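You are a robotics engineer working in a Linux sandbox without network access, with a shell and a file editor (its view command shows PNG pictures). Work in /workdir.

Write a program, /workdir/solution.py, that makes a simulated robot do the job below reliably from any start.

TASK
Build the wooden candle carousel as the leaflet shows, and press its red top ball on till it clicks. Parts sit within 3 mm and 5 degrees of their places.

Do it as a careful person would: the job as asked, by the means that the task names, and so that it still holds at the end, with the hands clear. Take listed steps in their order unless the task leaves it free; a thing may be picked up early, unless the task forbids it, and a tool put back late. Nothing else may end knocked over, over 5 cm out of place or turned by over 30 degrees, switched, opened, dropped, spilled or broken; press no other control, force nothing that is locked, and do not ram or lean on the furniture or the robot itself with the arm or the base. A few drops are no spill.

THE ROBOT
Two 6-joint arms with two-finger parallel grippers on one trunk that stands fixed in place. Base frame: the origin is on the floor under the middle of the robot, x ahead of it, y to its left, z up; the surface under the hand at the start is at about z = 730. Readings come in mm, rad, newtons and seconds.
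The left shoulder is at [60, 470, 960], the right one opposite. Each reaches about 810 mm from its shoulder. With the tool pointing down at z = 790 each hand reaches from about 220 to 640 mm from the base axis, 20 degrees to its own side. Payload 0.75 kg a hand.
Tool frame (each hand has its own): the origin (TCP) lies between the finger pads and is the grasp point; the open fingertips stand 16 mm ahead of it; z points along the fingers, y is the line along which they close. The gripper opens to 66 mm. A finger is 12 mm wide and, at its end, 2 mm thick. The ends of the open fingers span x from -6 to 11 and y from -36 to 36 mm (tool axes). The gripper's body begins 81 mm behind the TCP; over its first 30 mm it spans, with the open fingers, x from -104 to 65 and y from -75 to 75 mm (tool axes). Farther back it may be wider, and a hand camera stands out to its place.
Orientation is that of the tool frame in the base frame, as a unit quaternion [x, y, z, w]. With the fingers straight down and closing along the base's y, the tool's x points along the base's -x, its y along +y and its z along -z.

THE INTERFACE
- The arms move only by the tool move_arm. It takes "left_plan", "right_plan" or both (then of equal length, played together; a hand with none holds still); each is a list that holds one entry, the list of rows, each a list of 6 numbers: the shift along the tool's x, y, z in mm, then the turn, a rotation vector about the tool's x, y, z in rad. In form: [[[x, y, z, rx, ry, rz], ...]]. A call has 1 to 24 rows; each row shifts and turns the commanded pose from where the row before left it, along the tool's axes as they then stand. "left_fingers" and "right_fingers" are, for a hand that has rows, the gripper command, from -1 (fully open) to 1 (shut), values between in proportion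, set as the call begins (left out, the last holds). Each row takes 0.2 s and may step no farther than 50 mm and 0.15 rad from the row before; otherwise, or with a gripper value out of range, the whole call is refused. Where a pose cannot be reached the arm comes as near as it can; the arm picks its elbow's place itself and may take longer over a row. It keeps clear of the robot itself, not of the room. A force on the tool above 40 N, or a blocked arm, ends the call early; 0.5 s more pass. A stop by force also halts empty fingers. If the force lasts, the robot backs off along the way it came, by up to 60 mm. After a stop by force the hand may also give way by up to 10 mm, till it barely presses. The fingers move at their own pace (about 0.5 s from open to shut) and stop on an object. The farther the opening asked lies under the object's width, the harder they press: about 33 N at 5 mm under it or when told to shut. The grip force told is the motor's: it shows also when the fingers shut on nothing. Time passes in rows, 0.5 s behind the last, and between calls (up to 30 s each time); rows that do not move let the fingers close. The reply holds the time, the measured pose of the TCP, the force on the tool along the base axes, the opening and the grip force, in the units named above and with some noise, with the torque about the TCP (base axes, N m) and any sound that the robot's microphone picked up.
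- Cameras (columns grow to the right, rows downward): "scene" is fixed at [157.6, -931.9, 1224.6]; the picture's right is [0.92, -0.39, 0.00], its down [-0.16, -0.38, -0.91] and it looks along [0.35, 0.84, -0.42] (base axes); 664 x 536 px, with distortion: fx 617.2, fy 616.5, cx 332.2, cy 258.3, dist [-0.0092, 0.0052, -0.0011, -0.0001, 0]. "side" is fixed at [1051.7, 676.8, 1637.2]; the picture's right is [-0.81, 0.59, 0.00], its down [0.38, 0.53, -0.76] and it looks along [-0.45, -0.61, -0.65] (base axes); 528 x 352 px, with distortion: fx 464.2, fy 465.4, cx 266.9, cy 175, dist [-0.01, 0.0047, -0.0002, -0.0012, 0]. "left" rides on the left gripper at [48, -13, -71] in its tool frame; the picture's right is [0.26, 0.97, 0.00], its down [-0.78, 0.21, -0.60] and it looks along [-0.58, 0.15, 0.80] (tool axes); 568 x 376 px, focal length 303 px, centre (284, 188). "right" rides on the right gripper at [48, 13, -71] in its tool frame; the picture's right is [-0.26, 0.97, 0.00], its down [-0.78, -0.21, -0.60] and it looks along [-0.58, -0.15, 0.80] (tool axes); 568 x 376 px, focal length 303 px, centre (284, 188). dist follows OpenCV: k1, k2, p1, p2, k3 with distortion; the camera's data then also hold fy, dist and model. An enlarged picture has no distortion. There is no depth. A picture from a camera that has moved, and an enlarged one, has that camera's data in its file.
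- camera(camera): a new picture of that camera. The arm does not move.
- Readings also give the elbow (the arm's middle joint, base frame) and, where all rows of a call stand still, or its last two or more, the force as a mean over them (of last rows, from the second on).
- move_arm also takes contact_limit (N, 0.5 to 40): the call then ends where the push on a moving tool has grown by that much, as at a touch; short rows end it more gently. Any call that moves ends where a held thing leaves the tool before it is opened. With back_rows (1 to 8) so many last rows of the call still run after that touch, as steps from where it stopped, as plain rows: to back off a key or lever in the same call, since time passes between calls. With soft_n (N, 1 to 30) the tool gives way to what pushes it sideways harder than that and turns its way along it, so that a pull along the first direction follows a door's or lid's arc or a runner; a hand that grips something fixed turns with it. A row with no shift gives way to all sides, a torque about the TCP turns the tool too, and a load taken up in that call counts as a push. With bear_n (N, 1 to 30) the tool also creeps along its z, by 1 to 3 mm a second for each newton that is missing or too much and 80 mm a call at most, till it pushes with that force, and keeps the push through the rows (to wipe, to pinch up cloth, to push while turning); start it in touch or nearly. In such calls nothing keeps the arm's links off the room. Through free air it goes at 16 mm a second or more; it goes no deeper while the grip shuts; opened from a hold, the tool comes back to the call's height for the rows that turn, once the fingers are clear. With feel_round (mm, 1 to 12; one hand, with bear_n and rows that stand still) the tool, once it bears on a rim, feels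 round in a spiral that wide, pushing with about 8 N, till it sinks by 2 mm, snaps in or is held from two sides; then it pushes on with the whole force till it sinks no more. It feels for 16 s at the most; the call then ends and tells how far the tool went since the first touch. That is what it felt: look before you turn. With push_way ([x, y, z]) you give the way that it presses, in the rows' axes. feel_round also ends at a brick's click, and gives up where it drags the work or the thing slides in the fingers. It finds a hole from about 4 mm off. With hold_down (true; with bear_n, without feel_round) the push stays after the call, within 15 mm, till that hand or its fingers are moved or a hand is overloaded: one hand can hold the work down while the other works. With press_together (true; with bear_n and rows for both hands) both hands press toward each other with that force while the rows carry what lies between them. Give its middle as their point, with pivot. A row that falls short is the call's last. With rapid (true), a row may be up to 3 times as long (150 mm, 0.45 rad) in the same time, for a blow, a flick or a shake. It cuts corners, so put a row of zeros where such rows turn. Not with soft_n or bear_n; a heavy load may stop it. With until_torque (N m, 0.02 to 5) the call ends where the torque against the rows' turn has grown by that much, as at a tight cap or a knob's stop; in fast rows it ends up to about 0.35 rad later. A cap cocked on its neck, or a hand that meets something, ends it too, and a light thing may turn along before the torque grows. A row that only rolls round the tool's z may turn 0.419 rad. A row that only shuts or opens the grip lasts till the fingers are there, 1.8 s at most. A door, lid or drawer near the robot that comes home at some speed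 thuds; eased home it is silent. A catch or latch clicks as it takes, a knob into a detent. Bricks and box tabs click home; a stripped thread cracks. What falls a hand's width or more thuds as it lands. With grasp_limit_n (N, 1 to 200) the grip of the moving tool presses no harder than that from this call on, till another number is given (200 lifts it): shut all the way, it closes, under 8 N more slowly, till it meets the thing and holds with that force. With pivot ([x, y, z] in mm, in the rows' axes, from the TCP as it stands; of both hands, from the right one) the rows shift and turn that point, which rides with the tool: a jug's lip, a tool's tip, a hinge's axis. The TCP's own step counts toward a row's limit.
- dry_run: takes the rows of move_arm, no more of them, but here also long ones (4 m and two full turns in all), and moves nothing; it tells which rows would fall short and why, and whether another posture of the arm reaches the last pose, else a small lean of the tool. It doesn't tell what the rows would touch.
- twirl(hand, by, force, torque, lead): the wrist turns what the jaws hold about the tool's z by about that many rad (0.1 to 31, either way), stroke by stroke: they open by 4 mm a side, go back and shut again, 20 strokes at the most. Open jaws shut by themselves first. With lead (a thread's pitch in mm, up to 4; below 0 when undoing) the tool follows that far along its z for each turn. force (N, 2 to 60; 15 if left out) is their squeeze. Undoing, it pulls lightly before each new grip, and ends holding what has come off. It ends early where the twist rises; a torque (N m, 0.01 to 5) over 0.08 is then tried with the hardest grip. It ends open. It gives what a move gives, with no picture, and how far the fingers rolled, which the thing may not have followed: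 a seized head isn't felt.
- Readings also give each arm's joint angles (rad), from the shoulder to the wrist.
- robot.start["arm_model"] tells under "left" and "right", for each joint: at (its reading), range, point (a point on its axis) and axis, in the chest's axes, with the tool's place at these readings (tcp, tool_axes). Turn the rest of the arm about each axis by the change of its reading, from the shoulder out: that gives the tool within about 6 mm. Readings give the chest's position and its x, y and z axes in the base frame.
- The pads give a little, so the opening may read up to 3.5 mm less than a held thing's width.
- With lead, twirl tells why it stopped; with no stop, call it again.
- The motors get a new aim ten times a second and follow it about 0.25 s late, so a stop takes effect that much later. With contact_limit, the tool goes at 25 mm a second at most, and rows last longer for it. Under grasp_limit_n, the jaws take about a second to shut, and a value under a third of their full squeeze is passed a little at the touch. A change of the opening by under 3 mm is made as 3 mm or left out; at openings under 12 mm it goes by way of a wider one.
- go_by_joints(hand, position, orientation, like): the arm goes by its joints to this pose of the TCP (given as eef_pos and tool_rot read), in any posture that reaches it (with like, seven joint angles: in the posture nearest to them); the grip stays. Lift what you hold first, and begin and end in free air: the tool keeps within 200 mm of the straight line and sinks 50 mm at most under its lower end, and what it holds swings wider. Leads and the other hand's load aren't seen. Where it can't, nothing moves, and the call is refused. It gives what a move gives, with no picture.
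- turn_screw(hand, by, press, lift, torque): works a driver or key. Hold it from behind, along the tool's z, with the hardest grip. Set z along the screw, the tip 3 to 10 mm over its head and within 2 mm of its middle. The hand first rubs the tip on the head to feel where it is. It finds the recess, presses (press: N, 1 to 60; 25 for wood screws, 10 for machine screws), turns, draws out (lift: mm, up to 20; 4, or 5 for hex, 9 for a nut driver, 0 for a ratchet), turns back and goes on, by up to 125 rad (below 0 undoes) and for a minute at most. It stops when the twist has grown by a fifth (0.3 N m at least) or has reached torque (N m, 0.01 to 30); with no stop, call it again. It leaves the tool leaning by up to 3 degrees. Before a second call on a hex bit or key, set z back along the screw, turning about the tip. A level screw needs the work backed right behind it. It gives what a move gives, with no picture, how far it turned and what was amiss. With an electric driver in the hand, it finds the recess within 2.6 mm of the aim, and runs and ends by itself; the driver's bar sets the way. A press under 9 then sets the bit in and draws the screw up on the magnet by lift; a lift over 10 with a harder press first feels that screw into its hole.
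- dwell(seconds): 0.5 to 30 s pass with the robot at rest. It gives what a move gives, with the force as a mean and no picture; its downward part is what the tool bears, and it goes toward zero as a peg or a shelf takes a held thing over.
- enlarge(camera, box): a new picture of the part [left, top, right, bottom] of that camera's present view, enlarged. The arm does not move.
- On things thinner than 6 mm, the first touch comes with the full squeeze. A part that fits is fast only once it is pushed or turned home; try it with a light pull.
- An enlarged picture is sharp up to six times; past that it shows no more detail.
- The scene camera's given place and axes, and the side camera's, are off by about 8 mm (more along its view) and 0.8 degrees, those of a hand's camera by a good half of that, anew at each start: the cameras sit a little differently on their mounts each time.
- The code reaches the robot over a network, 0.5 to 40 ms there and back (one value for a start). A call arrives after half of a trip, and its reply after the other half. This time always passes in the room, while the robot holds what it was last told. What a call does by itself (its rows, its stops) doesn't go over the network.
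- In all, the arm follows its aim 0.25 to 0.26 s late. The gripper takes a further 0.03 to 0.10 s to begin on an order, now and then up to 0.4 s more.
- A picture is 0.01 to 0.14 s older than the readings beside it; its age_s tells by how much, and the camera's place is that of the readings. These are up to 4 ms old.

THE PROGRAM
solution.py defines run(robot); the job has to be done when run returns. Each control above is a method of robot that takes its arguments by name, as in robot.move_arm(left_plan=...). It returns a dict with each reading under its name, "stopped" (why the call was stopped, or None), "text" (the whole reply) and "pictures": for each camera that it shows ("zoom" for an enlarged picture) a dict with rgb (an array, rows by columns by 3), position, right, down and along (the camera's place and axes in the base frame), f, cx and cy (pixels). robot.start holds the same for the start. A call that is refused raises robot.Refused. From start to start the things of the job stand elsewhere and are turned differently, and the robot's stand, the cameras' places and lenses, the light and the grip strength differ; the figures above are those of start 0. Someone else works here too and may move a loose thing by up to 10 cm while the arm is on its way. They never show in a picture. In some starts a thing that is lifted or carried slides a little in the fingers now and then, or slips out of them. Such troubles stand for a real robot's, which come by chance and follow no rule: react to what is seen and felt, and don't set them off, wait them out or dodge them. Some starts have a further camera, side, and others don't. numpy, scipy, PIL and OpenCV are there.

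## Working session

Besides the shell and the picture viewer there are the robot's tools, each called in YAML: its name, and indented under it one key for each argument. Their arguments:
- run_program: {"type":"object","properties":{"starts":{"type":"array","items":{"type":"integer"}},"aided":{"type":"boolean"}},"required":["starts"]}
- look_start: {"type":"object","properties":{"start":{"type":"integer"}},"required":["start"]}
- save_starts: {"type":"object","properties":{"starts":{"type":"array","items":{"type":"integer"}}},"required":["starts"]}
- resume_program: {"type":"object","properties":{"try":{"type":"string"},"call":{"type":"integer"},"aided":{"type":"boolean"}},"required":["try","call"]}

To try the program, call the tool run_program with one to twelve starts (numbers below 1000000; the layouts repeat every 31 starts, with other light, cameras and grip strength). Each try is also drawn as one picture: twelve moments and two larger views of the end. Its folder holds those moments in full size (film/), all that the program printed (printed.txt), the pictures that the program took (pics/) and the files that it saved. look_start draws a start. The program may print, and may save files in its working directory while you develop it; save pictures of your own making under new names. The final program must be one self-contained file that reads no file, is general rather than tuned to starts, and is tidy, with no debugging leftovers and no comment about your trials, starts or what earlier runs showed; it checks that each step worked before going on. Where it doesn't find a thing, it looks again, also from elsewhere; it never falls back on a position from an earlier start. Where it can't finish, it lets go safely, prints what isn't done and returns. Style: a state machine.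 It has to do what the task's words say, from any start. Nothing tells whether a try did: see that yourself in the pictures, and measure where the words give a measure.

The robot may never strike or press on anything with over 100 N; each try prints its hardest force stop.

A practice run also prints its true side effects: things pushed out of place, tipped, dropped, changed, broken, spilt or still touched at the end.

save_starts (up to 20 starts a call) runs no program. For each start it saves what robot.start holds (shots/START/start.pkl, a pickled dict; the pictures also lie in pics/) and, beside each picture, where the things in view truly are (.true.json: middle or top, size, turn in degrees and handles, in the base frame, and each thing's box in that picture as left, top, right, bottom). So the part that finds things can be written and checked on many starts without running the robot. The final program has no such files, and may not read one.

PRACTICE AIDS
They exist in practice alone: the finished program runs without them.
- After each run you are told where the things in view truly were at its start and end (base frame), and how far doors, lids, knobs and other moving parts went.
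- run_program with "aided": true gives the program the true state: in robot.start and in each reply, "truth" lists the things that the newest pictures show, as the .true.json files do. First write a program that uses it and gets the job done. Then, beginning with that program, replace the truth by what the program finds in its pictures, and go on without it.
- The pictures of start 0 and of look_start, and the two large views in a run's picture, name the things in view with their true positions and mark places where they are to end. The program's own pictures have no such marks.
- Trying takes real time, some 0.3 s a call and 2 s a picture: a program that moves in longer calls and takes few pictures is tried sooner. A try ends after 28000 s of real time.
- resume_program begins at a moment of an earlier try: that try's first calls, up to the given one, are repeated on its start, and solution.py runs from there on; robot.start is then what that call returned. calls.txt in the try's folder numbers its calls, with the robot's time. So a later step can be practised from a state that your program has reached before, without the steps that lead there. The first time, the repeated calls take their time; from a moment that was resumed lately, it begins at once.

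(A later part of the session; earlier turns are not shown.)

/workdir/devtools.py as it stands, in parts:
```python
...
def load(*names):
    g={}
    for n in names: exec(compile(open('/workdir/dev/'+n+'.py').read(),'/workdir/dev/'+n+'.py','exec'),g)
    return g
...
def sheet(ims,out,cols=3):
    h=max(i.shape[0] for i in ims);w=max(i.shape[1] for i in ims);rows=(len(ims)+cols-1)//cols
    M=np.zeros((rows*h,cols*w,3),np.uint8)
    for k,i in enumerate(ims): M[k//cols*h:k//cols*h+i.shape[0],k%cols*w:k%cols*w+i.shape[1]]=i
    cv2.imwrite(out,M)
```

```bash
cd /workdir && cat dev/f_space.py dev/g_room.py dev/t8.py devtools.py
```

```text
# ---------------------------------------------------------------- free space

REST = np.array([0.0, -0.75, 1.85, 0.0, 1.5, 0.0])
ROBOT_STAND = np.column_stack(grid(np.arange(0, 161, 20), np.arange(-600, 601, 20), [790, 835]))
# Far from the fingertips the hand's place is less sure, so a gap there counts for less.
SURENESS = 1 / (1 + np.r_[np.linalg.norm(HAND_SPHERES[:, :3] - TIP * Z, axis=1), [250] * (len(RADII) - len(HAND_SPHERES))] / 100)


class Space:
    """The room as it stands, for one arm to move in."""

    def __init__(self, room, arm, without=(), mind_other_arm=True):
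        self.room, self.arm = room, arm
        other = room.other(arm)
        bodies = [b for b in room.bodies() if b is not arm.held and b not in without]
        self.cloud = cKDTree(np.vstack([apply(b.T, b.shape.skin) for b in bodies] + [ROBOT_STAND]))
        self.spheres = other.spheres() if mind_other_arm else np.c_[other.points(REST, OPEN), RADII]

    def gaps(self, points, radii):
        """How far spheres lie from the things, the table and the other arm."""
        flat, radii = points.reshape(-1, 3), np.broadcast_to(radii, points.shape[:-1]).ravel()
        gap = np.minimum(self.cloud.query(flat, distance_upper_bound=90)[0], flat[:, 2] - self.room.floor(flat, radii))
        near = cdist(flat, self.spheres[-16:, :3]).min(1) < 260
        if near.any():
            gap[near] = np.minimum(gap[near], (cdist(flat[near], self.spheres[:, :3]) - self.spheres[:, 3]).min(1))
        return (gap - radii).reshape(points.shape[:-1])

    def clearance(self, q, width, load=None):
        """The least gap (mm) round the arm, and round the points of a load in its tool's frame, in each posture."""
        points = self.arm.points(q, width)
        gap = (self.gaps(points, RADII) * SURENESS).min(-1)
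        bracket, forearm = points[..., len(HAND_SPHERES) - 14:len(HAND_SPHERES) - 4, None, :], points[..., None, -9:-5, :]
        gap = np.minimum(gap, np.linalg.norm(bracket - forearm, axis=-1).min((-1, -2)) - 48)
        if load is not None:
            gap = np.minimum(gap, self.gaps(apply(self.arm.touch_up @ self.arm.model(q, self.arm.errors), load), 2.0).min(-1))
        return gap

    def route(self, goal, width, margin=12.0):
        """Postures that lead from the arm's present one to the goal with room to spare."""
        arm = self.arm
        load = None if arm.held is None else apply(arm.grip, arm.held.shape.skin[::4])
        nodes = [arm.q, goal, REST]
        for q in (arm.q, goal, (arm.q + goal) / 2):
            T = arm.model(q, arm.errors)
            nodes += [q + lift * np.array([0, -1, bend, 0, 0, 0]) for lift in (0.15, 0.35, 0.6) for bend in (0, 1)]
            nodes += [arm.solve(shifted(T, d)) for d in (50 * Z, 110 * Z, -60 * T[:3, 2], 60 * (Z - T[:3, 2]))]
        nodes = np.array(nodes[:2] + [q for q in nodes[2:] if np.isfinite(arm.strain(q))])
        gaps = self.clearance(nodes, width, load)
        keep = (gaps > margin) | (np.arange(len(nodes)) < 2)
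        nodes, needs = nodes[keep], np.minimum(gaps[keep] - 1.0, margin)
        places = arm.model(nodes, arm.errors)[:, :3, 3]
        lengths = np.maximum(cdist(places, places), 300 * cdist(nodes, nodes, "chebyshev")) + 25
        clear = set()
        while True:
            total, previous = dijkstra(lengths, indices=0, return_predecessors=True)
            if np.isinf(total[1]):
                raise Setback(f"no free way for the {arm.hand} arm")
            chain_back = [1]
            while chain_back[-1]:
                chain_back.append(previous[chain_back[-1]])
            for a, b in zip(chain_back[1:], chain_back):
                share = np.linspace(0, 1, int(lengths[a, b] / 10))
                need = np.minimum(np.minimum(needs[a] + 0.1 * share * lengths[a, b], needs[b] + 0.1 * (1 - share) * lengths[a, b]), margin)
                if (a, b) not in clear and np.any(self.clearance(nodes[a] + np.outer(share, nodes[b] - nodes[a]), width, load) < need):
                    lengths[a, b] = lengths[b, a] = np.inf
                    break
                clear.add((a, b))
            else:
                stops = nodes[chain_back[::-1]]
                return np.vstack([np.linspace(a, b, 12)[1:] for a, b in zip(stops, stops[1:])])


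# ---------------------------------------------------------------- the room

FINGERS = {side: finger_shape(side) for side in (-1, 1)}
FURNITURE = {"stand tray": (-20, -252, 0), "rack tray": (-20, 252, 0), "leaflet": (172, 191, 0)}   # beside the base
SIGHT = unit([0, -0.27, 1])          # the direction in a hand's camera that the fingers leave free
FLAT = np.array([1, 1, 1e-3])        # spreads of a thing that stands on the table: shifts, and turns
UPRIGHT = np.array([1e-4, 1e-4, 1])


class Room:
    """What is known of the things and the cameras, and the looking that keeps it up to date."""

    def __init__(self, robot):
        self.robot = robot
        self.arms = [Arm(robot, hand) for hand in HANDS]
        self.fixed = [Body(name, None, picture_pose(picture))
                      for name, picture in robot.start["pictures"].items() if name not in HANDS]
        self.base, self.furniture, self.parts = None, {}, []
        self.unexplored = True                         # till the parts are found, the hands stay high

    def other(self, arm):
        return self.arms[1 - self.arms.index(arm)]

    def bodies(self):
        """Everything known, with what is held placed by its hand."""
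        for arm in self.arms:
            if arm.held is not None:
                arm.held.T = arm.tool @ arm.grip
        return [self.base, *self.furniture.values(), *self.parts]

    def floor(self, points, margin=0.0):
        """The height of the table or the tray under each point."""
        height = np.full(len(points), TABLE)
        for name in ("stand tray", "rack tray"):
            local = abs(apply(inv(self.furniture[name].T), points))
            height[np.maximum(local[:, 0] - 150, local[:, 1] - 130) < margin + 1] += TRAY_TOP
        return height

    def travel(self, arm, goal, width=None, without=()):
        """Takes an arm to a posture by a free way."""
        options = {} if width is None else arm.opening(width)
        arm.touch_up = np.eye(4)
        path = Space(self, arm, without).route(goal, max(arm.width, width or 0))
        arm.follow(path, 44.0 if arm.held is None else 32.0, **options)

    # ---- pictures

    def shoot(self, camera, middle=None, radius=None):
        """A view from a camera: all that it sees, or enlarged round a point."""
        lens = self.robot.start["pictures"][camera.name]
        at = half = np.array(lens["rgb"].shape[1::-1]) / 2
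        if middle is not None:
            local = apply(inv(camera.T), middle)
            whole, half = 2 * half, half * np.clip(lens["f"] * radius / local[2] / half[1], 1 / 6, 1)
            at = np.clip([lens["cx"], lens["cy"]] + lens["f"] * local[:2] / local[2], half, whole - half)
        box = np.r_[at - half, at + half].round().astype(int).tolist()
        picture = self.robot.enlarge(camera=camera.name, box=box)["pictures"]["zoom"]
        return View(picture, camera, np.vstack([arm.spheres() for arm in self.arms]))

    def in_sight(self, eye, points, spheres, bodies):
        """The share of the points that no sphere and no body hides from an eye."""
        rays, to = points - eye, spheres[:, :3] - eye
        along = np.clip(rays @ to.T / np.sum(rays ** 2, 1)[:, None], 0, 1)
        apart = np.linalg.norm(along[..., None] * rays[:, None] - to, axis=2) - spheres[:, 3]
        hidden = (apart[:, np.linalg.norm(to, axis=1) > 25] < 1).any(1)
        for body in bodies:
            back = inv(body.T)
            hidden |= body.shape.hides(apply(back, eye), apply(back, points), 1.0)
        return 1 - hidden.mean()

    def fixed_views(self, middle, radius, points, without=()):
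        """Enlarged views, and priors, from those fixed cameras that can see enough of the points."""
        spheres = np.vstack([arm.spheres() for arm in self.arms])
        bodies = [b for b in self.bodies() if b not in without]
        views, priors = [], []
        for fixed in self.fixed:
            lens, local = self.robot.start["pictures"][fixed.name], apply(inv(fixed.T), middle)
            framed = np.all(abs(lens["f"] * local[:2] / local[2]) < [lens["cx"], lens["cy"]])
            if framed and self.in_sight(fixed.p, points, spheres, bodies) > 0.4:
                camera = Body(fixed.name, None, fixed.T)
                views.append(self.shoot(camera, middle, radius))
                priors.append(Prior(camera, 0.4, 0.002, self.base.p))
        return views, priors

    def viewpoints(self, arm, target, distances, elevations):
        """Postures in which the arm's camera looks at a target; with the eye's place and the strain of each."""
        distance, elevation, azimuth, roll = grid(distances, np.multiply(elevations, DEG), np.arange(24) * 15 * DEG, np.arange(8) * 45 * DEG)
        eyes = target + polar(distance * np.cos(elevation), azimuth, distance * np.sin(elevation))
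        R = axis_turn(2, azimuth) @ axis_turn(1, -np.pi / 2 - elevation) @ axis_turn(2, roll) @ swing(SIGHT, Z)
        q = arm.solve(pose(eyes, R) @ inv(arm.mount))
        strain = arm.strain(q)
        keep = np.isfinite(strain)
        return q[keep], eyes[keep], strain[keep]

    # ---- getting to know the room

    def find_mount(self, arm):
        """Finds where a hand's camera sits, from the outlines of the fingers."""
        camera = Body(arm.hand, None, arm.mount)
        prior = Prior(camera, 4.5, 0.008)
        for width in (OPEN, 24, OPEN):
            if abs(arm.width - width) > 2:
                arm.fingers(width, 3)
            view = View(self.robot.camera(camera=arm.hand)["pictures"][arm.hand], camera)
            fingers = [Body("finger", shape, pose(side * arm.width / 2 * Y)) for side, shape in FINGERS.items()]
            if camera.spread is None:
                hunt([view], fingers, prior, fingers, 3000)
            refine([view], fingers, [prior], fingers, (10, 6, 3))
            prior = Prior(camera, 0, 0)
            prior.root = np.linalg.cholesky(camera.spread * 2)
        arm.mount = camera.T
        return agreement([view], fingers, fingers)[0]

    def find_base(self, camera):
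        """Finds the base, the trays and the leaflet with a fixed camera, which is then placed by them."""
        guess = np.array([480, -70, TABLE])
        self.base = Body("base", SHAPES["base"], pose(guess))
        self.furniture = {name: Body(name, SHAPES[name], pose(guess + at)) for name, at in FURNITURE.items()}
        bodies, given = self.bodies(), camera.T.copy()
        wide = self.shoot(camera)
        hunt([wide], bodies, Prior(camera, [70, 90, 4], [0.005, 0.005, 0.04], guess), draws=8000)
        hunt([wide], [self.base], Prior(camera, [10, 10, 2], [0.003, 0.003, 0.03], guess))
        moved = given @ inv(camera.T)
        for body in [camera] + bodies:
            body.T = nudged(body.T, np.r_[(apply(moved, guess) - guess)[:2], 0, 0, 0, heading(moved)], guess)
        return self.place_camera(camera)

    def place_camera(self, camera):
        """Fits a fixed camera to the base, and tells how well it agrees."""
        prior = Prior(camera, 8, 0.016)
        close = self.shoot(camera, self.base.middle, 125)
        hunt([close], [self.base], prior, self.bodies(), 3000)
        refine([close], [self.base], [prior], self.bodies(), (12, 6, 3))
        return agreement([close], [self.base], self.bodies())[0]

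    def place_furniture(self):
        bodies = self.bodies()
        views = [self.shoot(camera, self.base.p + [40, y, 40], 260) for camera in self.fixed for y in (-200, 220)]
        for body in self.furniture.values():
            hunt(views, [body], Prior(body, 9 * FLAT, 0.025 * UPRIGHT), bodies)
        priors = [Prior(body, 5 * FLAT, 0.02 * UPRIGHT) for body in self.furniture.values()]
        refine(views, bodies, priors + [Prior(camera, 0.3, 0.004, self.base.p) for camera in self.fixed], bodies, (6, 3, 3))

    def overlook(self, arm, target):
        """Takes a hand high over a place, in a new posture, and returns its view from there."""
        q, eyes, cost = self.viewpoints(arm, target, [330, 400], [50, 65, 80])
        cost += (eyes[:, 2] < 1040) * 10 + 0.1 * abs(q - arm.q).max(1)
        for earlier, _, _ in arm.sightings:
            cost += 1.5 * np.exp(-np.sum(((q - earlier) / [0.5, 1, 1, 0.7, 1, 1.5]) ** 2, 1))
        space = Space(self, arm)
        for k in np.argsort(cost)[:200]:
            if arm.points(q[k], OPEN)[:, 2].min() > 950 and space.clearance(q[k], OPEN) > 15:
                self.travel(arm, q[k], OPEN)
                break
        camera, prior = arm.camera()
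        view, bodies = self.shoot(camera), self.bodies()
        anchors = [self.base, *self.furniture.values()]
        views = [view, self.shoot(camera, self.base.p, 170)] if view.covers(self.base) else [view]
        hunt([view], anchors, prior, bodies, 4000)
        refine(views, bodies, [Prior(camera, 8, 0.03, arm.tool[:3, 3])], bodies, (8, 5, 3, 3))
        fit = agreement([view], anchors, bodies)[0]
        if fit > 0.45:
            arm.calibrate(camera)
            arm.sighted(camera)
        else:
            camera.T = prior.T
        return view, fit


def run(robot):
    import pickle,time
    np.set_printoptions(suppress=True,linewidth=200,precision=2)
    out=open('log.txt','w');P=lambda *a:print(*a,file=out,flush=True)
    room=Room(robot);LOG=[]
    for arm in room.arms:
        m0=arm.mount.copy();P(arm.hand,'mount',room.find_mount(arm),step_between(m0,arm.mount,m0[:3,3])*[1,1,1,1e3,1e3,1e3])
    for arm in room.arms: arm.follow(np.linspace(arm.q,REST,10))
    t=time.time();P('base',room.find_base(room.fixed[0]),room.base.p,heading(room.base.T)/DEG,[c.name for c in room.fixed],time.time()-t)
    for c in room.fixed[1:]: P('side',room.place_camera(c))
    room.place_furniture();P([(b.name,b.p-room.base.p,round(heading(b.T)/DEG,1)) for b in room.furniture.values()])
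    for c in room.fixed:
        for y in (-250,250):
            v=room.shoot(c,room.base.p+[0,y,20],230);LOG.append((c.name,v.rgb.astype(np.uint8),v.f,v.centre,c.T.copy(),v.screen))
    for arm,s in zip(room.arms,(1,-1)):
        for at in ([-20,200,0],[60,300,0],[-100,280,0],[0,80,0]):
            t=time.time();e0=arm.errors.copy()
            v,fit=room.overlook(arm,room.base.p+np.array(at)*[1,s,1])
            pred=arm.model(arm.q,e0);T=v.camera.T@inv(arm.mount)
            P(arm.hand,'fit %.2f'%fit,'q',arm.q,'miss',step_between(pred,T,T[:3,3])*[1,1,1,1e3,1e3,1e3],'sd',np.sqrt(np.diag(v.camera.spread))[:3],'%.1fs'%(time.time()-t))
            LOG.append((arm.hand,v.rgb.astype(np.uint8),v.f,v.centre,v.camera.T.copy(),v.screen))
        P(arm.errors*np.r_[[1e3]*6,1,1,1,[1e3]*3,1,1,1,[1e3]*3],arm.play*1e3)
        # servo test
        rng=np.random.default_rng(0);E=[]
        for trial in range(4):
            az=np.arctan2(*(room.base.p-arm.shoulder)[1::-1])+rng.normal()*0.5
            T=pose(room.base.p+[-60,s*60,130],axis_turn(2,az)@axis_turn(1,np.pi-rng.uniform(20,55)*DEG))
            if np.isinf(arm.strain(arm.solve(T))): continue
            room.travel(arm,arm.solve(shifted(T,25*Z)),20)
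            for dz in (14,9,6,3,0,-8,20):
                G=shifted(T,dz*Z+rng.normal(size=3)*[.7,.7,0]);arm.glide(G,6);e=step_between(G,arm.tool,G[:3,3]-50*Z);E.append(np.r_[dz,e[:3],np.linalg.norm(e[3:])*1e3])
        E=np.array(E)
        for dz in (14,9,6,3,0,-8,20):
            if len(E): e=E[E[:,0]==dz];P('  dz',dz,'lat',np.hypot(e[:,1],e[:,2]),'z',e[:,3],'rot',e[:,4])
        q=arm.q.copy();arm.read(robot.dwell(seconds=5));P('creep',(arm.q-q)*1e3,arm.play*1e3)
        room.travel(arm,REST,OPEN)
    pickle.dump((LOG,[(b.name,b.T) for b in room.bodies()]),open('log.pkl','wb'))
import pickle,glob,sys,time,os
import numpy as np, cv2
np.set_printoptions(suppress=True,linewidth=200,precision=3)
def load(*names):
    g={}
    for n in names: exec(compile(open('/workdir/dev/'+n+'.py').read(),'/workdir/dev/'+n+'.py','exec'),g)
    return g
def camT(p):
    T=np.eye(4);R=np.c_[p['right'],p['down'],p['along']];U,_,V=np.linalg.svd(R);T[:3,:3]=U@V;T[:3,3]=p['position'];return T
def draw(g,view,bodies,others=None,scale=1,text='',crop=None):
    im=np.clip(view.rgb,0,255).astype(np.uint8)[...,::-1].copy()
    im=cv2.resize(im,None,fx=scale,fy=scale,interpolation=cv2.INTER_CUBIC)
    for c in g['contours']([view],bodies,bodies if others is None else others,600):
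        c.scan(4);ok=((abs(c.offset)<1.0)&(c.merit>0.25)).any(1)
        for u,o in zip(c.origin,ok): cv2.circle(im,tuple((((u+0.5)*scale-0.5)*16).astype(int)),16,(255,255,0) if o else (255,0,255),-1,cv2.LINE_AA,4)
    cv2.putText(im,text,(3,14),0,0.5,(0,255,255),1)
    return im
def sheet(ims,out,cols=3):
    h=max(i.shape[0] for i in ims);w=max(i.shape[1] for i in ims);rows=(len(ims)+cols-1)//cols
    M=np.zeros((rows*h,cols*w,3),np.uint8)
    for k,i in enumerate(ims): M[k//cols*h:k//cols*h+i.shape[0],k%cols*w:k%cols*w+i.shape[1]]=i
    cv2.imwrite(out,M)
```

run_program:
  starts: [14,11]

```text
start 14: the program ran to its end; ended at 173 s after 119 calls; force stops 0; side effects: none; picture: runs/011_start14/film.png
truly, at the start (base frame, mm): carousel base middle [485.0, 0.0, 744.0], turned -90.0 degrees; carousel turntable middle [667.0, -257.0, 820.0], turned -174.0 degrees; little fir tree middle [424.0, 393.0, 759.0], turned 158.0 degrees; turned post middle [420.0, -172.0, 811.0], turned -90.0 degrees; small red candle middle [355.0, -172.0, 773.0], turned -90.0 degrees; little fir tree middle [471.0, 393.0, 759.0], turned -82.0 degrees; turned post middle [420.0, -252.0, 811.0], turned -90.0 degrees; small red candle middle [355.0, -252.0, 773.0], turned -90.0 degrees; little fir tree middle [615.0, 111.0, 759.0], turned 88.0 degrees; turned post middle [420.0, -332.0, 811.0], turned -90.0 degrees; small red candle middle [355.0, -332.0, 773.0], turned -90.0 degrees; three-armed top frame middle [542.0, -200.0, 751.0], turned -90.0 degrees; vane hub middle [370.0, 180.0, 747.0], turned -90.0 degrees; wooden vane middle [350.0, 310.0, 756.0], turned -90.0 degrees; wooden vane middle [396.0, 310.0, 756.0], turned -90.0 degrees; wooden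 vane middle [300.0, 138.0, 737.0], turned -88.0 degrees
truly, at the end (base frame, mm): carousel base middle [485.0, 0.0, 744.0], turned -90.0 degrees; carousel turntable middle [667.0, -257.0, 820.0], turned -174.0 degrees; little fir tree middle [424.0, 393.0, 759.0], turned 158.0 degrees; turned post middle [420.0, -172.0, 811.0], turned -90.0 degrees; small red candle middle [355.0, -172.0, 773.0], turned -90.0 degrees; little fir tree middle [471.0, 393.0, 759.0], turned -82.0 degrees; turned post middle [420.0, -252.0, 811.0], turned -90.0 degrees; small red candle middle [355.0, -252.0, 773.0], turned -90.0 degrees; little fir tree middle [615.0, 111.0, 759.0], turned 88.0 degrees; turned post middle [420.0, -332.0, 811.0], turned -90.0 degrees; small red candle middle [355.0, -332.0, 773.0], turned -90.0 degrees; three-armed top frame middle [542.0, -200.0, 751.0], turned -90.0 degrees; vane hub middle [370.0, 180.0, 747.0], turned -90.0 degrees; wooden vane middle [350.0, 310.0, 756.0], turned -90.0 degrees; wooden vane middle [396.0, 310.0, 756.0], turned -90.0 degrees; wooden vane middle [300.0, 138.0, 737.0], turned -88.0 degrees

start 11: the program ran to its end; ended at 174 s after 118 calls; force stops 0; side effects: none; picture: runs/011_start11/film.png
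truly, at the start (base frame, mm): carousel base middle [485.0, 0.0, 744.0], turned -90.0 degrees; carousel turntable middle [675.0, -281.0, 821.0], turned 93.0 degrees; little fir tree middle [304.0, 356.0, 759.0], turned -128.0 degrees; turned post middle [420.0, -172.0, 811.0], turned -90.0 degrees; small red candle middle [355.0, -172.0, 773.0], turned -90.0 degrees; little fir tree middle [304.0, 195.0, 759.0], turned 170.0 degrees; turned post middle [420.0, -252.0, 811.0], turned -90.0 degrees; small red candle middle [355.0, -252.0, 773.0], turned -90.0 degrees; little fir tree middle [614.0, 155.0, 767.0], turned -176.0 degrees; turned post middle [420.0, -332.0, 811.0], turned -90.0 degrees; small red candle middle [355.0, -332.0, 773.0], turned -90.0 degrees; three-armed top frame middle [542.0, -200.0, 751.0], turned -90.0 degrees; vane hub middle [325.0, 134.0, 747.0], turned -12.0 degrees; wooden vane middle [360.0, 309.0, 756.0], turned -91.0 degrees; wooden vane middle [406.0, 308.0, 756.0], turned -91.0 degrees; wooden vane middle [452.0, 308.0, 756.0], turned -91.0 degrees
truly, at the end (base frame, mm): carousel base middle [485.0, 0.0, 744.0], turned -90.0 degrees; carousel turntable middle [675.0, -281.0, 821.0], turned 93.0 degrees; little fir tree middle [304.0, 356.0, 759.0], turned -128.0 degrees; turned post middle [420.0, -172.0, 811.0], turned -90.0 degrees; small red candle middle [355.0, -172.0, 773.0], turned -90.0 degrees; little fir tree middle [304.0, 195.0, 759.0], turned 170.0 degrees; turned post middle [420.0, -252.0, 811.0], turned -90.0 degrees; small red candle middle [355.0, -252.0, 773.0], turned -90.0 degrees; little fir tree middle [614.0, 155.0, 767.0], turned -176.0 degrees; turned post middle [420.0, -332.0, 811.0],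 turned -90.0 degrees; small red candle middle [355.0, -332.0, 773.0], turned -90.0 degrees; three-armed top frame middle [542.0, -200.0, 751.0], turned -90.0 degrees; vane hub middle [325.0, 134.0, 747.0], turned -12.0 degrees; wooden vane middle [360.0, 309.0, 756.0], turned -91.0 degrees; wooden vane middle [406.0, 308.0, 756.0], turned -91.0 degrees; wooden vane middle [452.0, 308.0, 756.0], turned -91.0 degrees
```

```bash
cd /workdir && cat runs/011_start14/log.txt runs/011_start11/log.txt
```

```text
left mount 0.9750279112958309 [ 5.56 -2.42 -0.33 -3.33 -0.59 -3.41]
right mount 0.9487085357617605 [-2.79  2.1   2.99 -3.56  6.74  9.79]
base 0.6690254100997106 [482.41  -5.65 730.  ] -0.5287328910416174 ['scene', 'side'] 4.676194667816162
side 0.6283126467628313
[('stand tray', array([ -22.26, -252.21,    0.  ]), np.float64(-0.4)), ('rack tray', array([-18.11, 253.1 ,   0.01]), np.float64(-0.4)), ('leaflet', array([175.79, 189.33,   0.01]), np.float64(-0.6))]
left fit 0.63 q [-0.42 -0.06  1.8  -0.3   1.27 -0.29] miss [ -4.62  -3.36   1.33 -13.7   37.44  -9.91] sd [0.95 0.59 0.66] 3.3s
left fit 0.73 q [ 0.26  0.51  1.25 -0.76  1.6  -1.  ] miss [  2.47   0.28   0.9  -15.42  -2.02  -4.3 ] sd [1.94 1.25 1.26] 3.8s
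left fit 0.64 q [-1.22 -0.09  1.94  0.55  1.52  0.44] miss [ 5.19  1.46  0.91 11.49  3.96 10.35] sd [0.64 0.65 0.79] 6.4s
left fit 0.78 q [-0.84  0.61  0.77  0.29  1.63  1.8 ] miss [ 1.03 -1.94 -2.32 -0.38 -0.11  0.3 ] sd [1.05 0.72 0.55] 3.8s
[  3.44   1.71   4.17 -30.92  33.74   8.43   6.93  -1.89  -0.74  -0.82  -6.62   0.55   1.03   0.47   0.44  -0.56   3.64   0.44] [ 1.29 19.49  7.18  1.32  3.24  3.72]
  dz 14 lat [0.32 0.65 1.21 0.63] z [-0.99  0.34  0.26  1.21] rot [6.74 5.68 1.21 3.79]
  dz 9 lat [1.19 0.37 0.96 1.76] z [-0.25 -0.28 -0.13  0.43] rot [2.31 3.51 3.03 8.03]
  dz 6 lat [1.43 1.21 1.24 2.08] z [-1.86 -1.19 -0.31 -2.33] rot [8.56 7.35 4.64 4.97]
  dz 3 lat [0.77 0.88 0.25 1.24] z [-0.03 -0.17 -0.09  0.2 ] rot [2.56 5.46 4.98 6.71]
  dz 0 lat [1.13 0.32 0.92 1.17] z [-0.91 -0.44 -1.26  0.1 ] rot [3.61 4.17 6.1  3.75]
  dz -8 lat [0.07 1.14 1.69 0.98] z [-0.03  0.11  0.64  0.73] rot [5.32 3.2  5.51 5.38]
  dz 20 lat [0.5  0.66 1.14 2.23] z [ 1.66  0.15 -0.72 -1.67] rot [ 5.88  3.39  9.36 11.16]
creep [ 0.1  -2.76 -3.69 -0.57  1.    0.23] [ 1.89 18.73  6.51  4.37  2.9   4.77]
right fit 0.67 q [ 0.4  -0.11  1.83  0.3   1.28  0.27] miss [ -4.31 -10.21  -5.69 -95.61 -34.05   4.77] sd [1.14 0.58 0.73] 3.2s
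right fit 0.71 q [-0.28  0.58  1.12  0.89  1.7   1.01] miss [ 1.81  6.17 -2.   -9.76 16.8   1.53] sd [2.   1.62 1.41] 3.6s
right fit 0.67 q [ 1.13  0.02  1.79 -0.37  1.66 -0.35] miss [ -2.64  -0.7   -1.2    0.84 -10.87  -3.55] sd [0.67 0.66 0.84] 5.8s
right fit 0.64 q [ 0.5   0.55  0.88  0.17  1.68 -1.35] miss [ 0.52  0.31 -0.01 -6.1  -0.55 -2.16] sd [1.04 0.48 0.7 ] 3.3s
[  26.04   -2.38    0.81 -112.6    -3.56   43.61   -7.43    0.48   -2.06   -1.46   -0.91    4.17    0.17    0.15    0.3    -4.07    4.03    2.28] [ 1.18 18.7   5.77  1.24  3.13  3.32]
  dz 14 lat [0.96 0.96 1.37 0.2 ] z [ 1.7   0.45  1.91 -0.28] rot [8.46 2.25 2.83 3.94]
  dz 9 lat [0.72 0.46 0.6  0.96] z [-0.01  0.38 -0.59 -0.44] rot [6.99 1.92 7.77 2.24]
  dz 6 lat [1.24 0.85 0.74 0.85] z [ 0.69  0.76 -0.1  -0.84] rot [5.12 2.11 7.17 3.37]
  dz 3 lat [0.95 0.85 0.62 0.42] z [0.33 0.71 0.16 1.32] rot [9.21 4.95 3.12 1.95]
  dz 0 lat [0.9  0.95 0.55 0.71] z [-0.33 -1.39 -1.13  1.4 ] rot [6.16 4.76 3.48 3.4 ]
  dz -8 lat [0.82 0.54 0.27 1.43] z [ 1.07  0.46 -0.78  0.68] rot [5.62 3.41 4.62 6.64]
  dz 20 lat [2.41 0.16 0.55 0.5 ] z [-1.44  0.15 -0.97 -2.52] rot [3.63 1.67 3.55 9.78]
creep [-0.45 -3.71 -1.79  0.18  0.4  -0.18] [ 1.93 19.21  6.04  4.69  5.07  4.89]
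left mount 0.9323513892426709 [-3.63  3.91  1.09 -5.17 -3.44 -8.59]
right mount 0.9509525010104354 [ 1.35 -1.56  1.24  3.49 -5.84  1.4 ]
base 0.3882877148313176 [446.24  54.65 730.  ] -0.4894762344039291 ['scene', 'side'] 4.310802698135376
side 0.5041625041625041
[('stand tray', array([ -24.56, -247.88,    0.  ]), np.float64(-0.3)), ('rack tray', array([ -8.35, 241.77,  -0.  ]), np.float64(-1.7)), ('leaflet', array([167.9 , 174.55,  -0.  ]), np.float64(2.3))]
left fit 0.55 q [-0.3  -0.27  2.   -0.32  1.31 -0.16] miss [-34.4   37.97   3.28  15.86  14.44  32.53] sd [1.1  0.72 0.97] 3.2s
left fit 0.51 q [-0.8   0.42  1.26  0.48  1.72  0.5 ] miss [ -9.39   1.71 -14.54 -16.21  -5.76 -36.28] sd [1.43 1.14 0.74] 4.3s
left fit 0.56 q [-1.34 -0.57  2.42  0.79  1.31  1.28] miss [ -6.18  -2.21  -1.34  11.97 -19.17  12.19] sd [0.88 1.07 1.63] 4.4s
left fit 0.53 q [-0.59 -0.03  1.84  0.02  0.77  2.5 ] miss [-4.17 -4.66  0.5   9.13 -8.86 10.14] sd [1.29 0.53 0.79] 3.5s
[ -0.86   9.39   1.04  -6.74  -8.96 -31.71 -37.77  43.24   1.82  15.15 -11.1   -0.14  -1.15  -0.15   0.04  -1.07   5.18  -1.65] [ 1.   20.21  6.04  1.38  4.4   3.59]
  dz 14 lat [1.96 0.69 1.36 0.44] z [ 0.35  2.11  0.48 -0.64] rot [4.48 6.5  5.44 4.48]
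  dz 9 lat [0.26 0.57 1.75 0.88] z [0.33 1.27 1.05 2.23] rot [3.07 6.19 6.45 2.73]
  dz 6 lat [0.57 0.74 1.16 0.91] z [ 0.16 -0.64  0.5  -1.38] rot [1.7  4.01 2.83 4.32]
  dz 3 lat [0.31 1.09 1.38 1.52] z [-0.2  -0.09 -0.91  0.03] rot [4.72 4.59 7.57 5.02]
  dz 0 lat [1.77 1.26 1.65 1.23] z [-1.19 -0.74  0.04 -0.72] rot [5.52 4.64 8.36 6.27]
  dz -8 lat [2.18 0.87 1.25 0.32] z [ 0.76  0.23  0.55 -1.52] rot [4.32 5.26 4.84 3.5 ]
  dz 20 lat [0.09 0.86 1.06 0.24] z [-1.01 -1.17 -2.53 -2.21] rot [ 5.45  6.3  10.1   6.92]
creep [-1.25 -4.04 -2.27  1.1   0.2   0.04] [ 1.77 20.13  5.89  3.52  3.11  3.96]
right fit 0.47 q [ 0.62 -0.09  1.82  0.27  1.22  0.49] miss [-23.74  36.84  -2.54 -31.99  10.92  69.47] sd [1.43 0.73 0.77] 3.2s
right fit 0.49 q [-0.24  0.38  1.42  0.74  1.6   0.49] miss [-0.24 -7.49  2.08 -9.24 -6.94  4.83] sd [4.4  3.99 3.1 ] 3.3s
right fit 0.43 q [ 1.22 -0.52  2.34 -0.59  1.28 -0.83] miss [-0. -0. -0.  0.  0. -0.] sd [1.04 1.57 2.52] 6.1s
right fit 0.40 q [ 1.17  0.03  1.88 -0.79  0.96 -1.47] miss [-0. -0. -0.  0.  0.  0.] sd [1.12 0.71 1.11] 3.2s
[ 24.69  11.56 -21.57  -5.68  28.59 -31.17 -14.81  28.81   0.75 -11.3    4.21   3.95  -0.19   0.52  -0.2    7.17   4.53  -1.63] [ 1.07 18.93  7.4   1.06  2.86  3.47]
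  dz 14 lat [1.14 1.84 1.55 2.48] z [-0.96 -0.49  0.36  1.52] rot [ 8.64  4.99  7.3  10.23]
  dz 9 lat [1.55 0.08 2.12 1.46] z [-0.7   0.09  0.3  -3.14] rot [9.04 7.05 3.03 7.33]
  dz 6 lat [0.23 1.02 1.79 0.7 ] z [-0.92  0.12 -0.6  -0.04] rot [3.6  6.09 3.43 2.78]
  dz 3 lat [2.18 0.62 0.39 0.76] z [-1.44  1.01 -0.8   0.22] rot [6.5  2.82 2.2  5.07]
  dz 0 lat [1.84 0.19 0.79 1.4 ] z [ 0.73 -0.19  0.36 -1.23] rot [7.27 3.31 3.79 9.71]
  dz -8 lat [1.75 2.23 3.04 0.49] z [0.03 1.28 1.23 1.02] rot [4.73 4.91 8.94 2.96]
  dz 20 lat [1.84 0.72 0.22 1.33] z [ 0.5  -1.66 -0.88 -2.01] rot [3.8  7.58 3.14 1.94]
creep [-0.42 -3.34 -3.78 -0.1   1.75 -0.62] [ 1.72 19.06  7.45  3.36  4.31  4.59]
```

View /workdir/runs/011_start14/film.png

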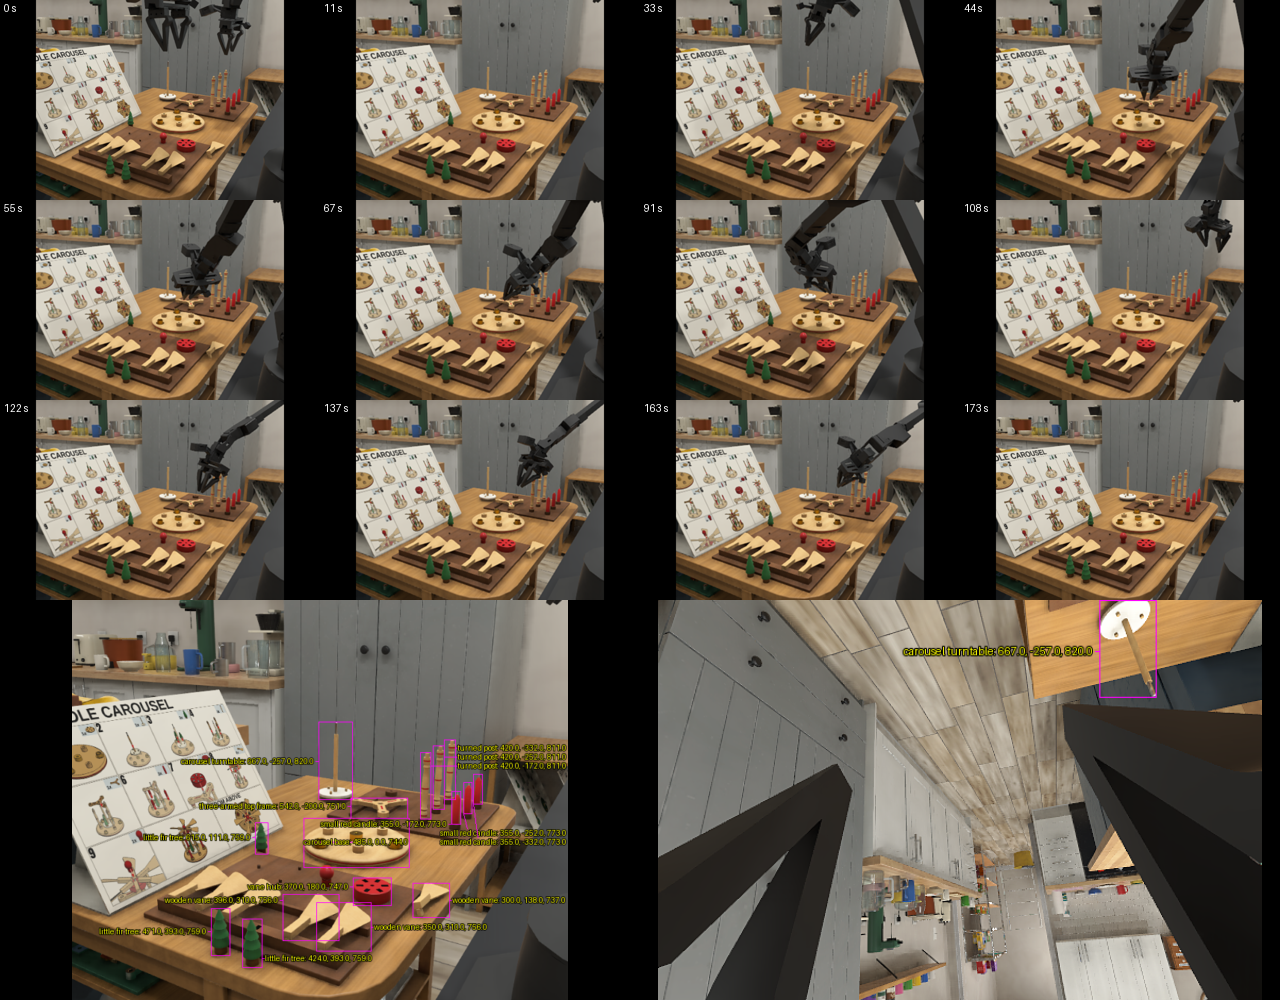

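```bash
cd /workdir && cat > tmp/m1.py <<'E'
from devtools import *
ims=[]
for s in range(20):
    st=pickle.load(open(f'shots/{s}/start.pkl','rb'))
    im=st['pictures']['left']['rgb'][...,::-1]
    im=cv2.resize(im[:230],None,fx=0.55,fy=0.55,interpolation=cv2.INTER_AREA).copy();cv2.putText(im,str(s),(3,14),0,0.5,(0,255,255),1);ims.append(im)
sheet(ims,'tmp/m.png',4)
import json
for s in range(20):
    fs=glob.glob(f'shots/{s}/pics/*scene*.true.json') or glob.glob(f'shots/{s}/*scene*.true.json')
    th=json.load(open(fs[0]))['things']
    if s==0: print(th[1])
E
./py tmp/m1.py; ls shots/0 shots/0/pics
```

```text
{'name': 'carousel turntable', 'centre': [607.0, -468.0, 829.0], 'size': [80.0, 80.0, 181.0], 'yaw': -90.0, 'tilt': 0, 'foot_top_z': [739.0, 920.0], 'box': [488, 273, 557, 421]}
shots/0:
pics
start.pkl

shots/0/pics:
000_left.json
000_left.png
000_left.true.json
000_right.json
000_right.png
000_right.true.json
000_scene.json
000_scene.png
000_scene.true.json
000_side.json
000_side.png
000_side.true.json
```

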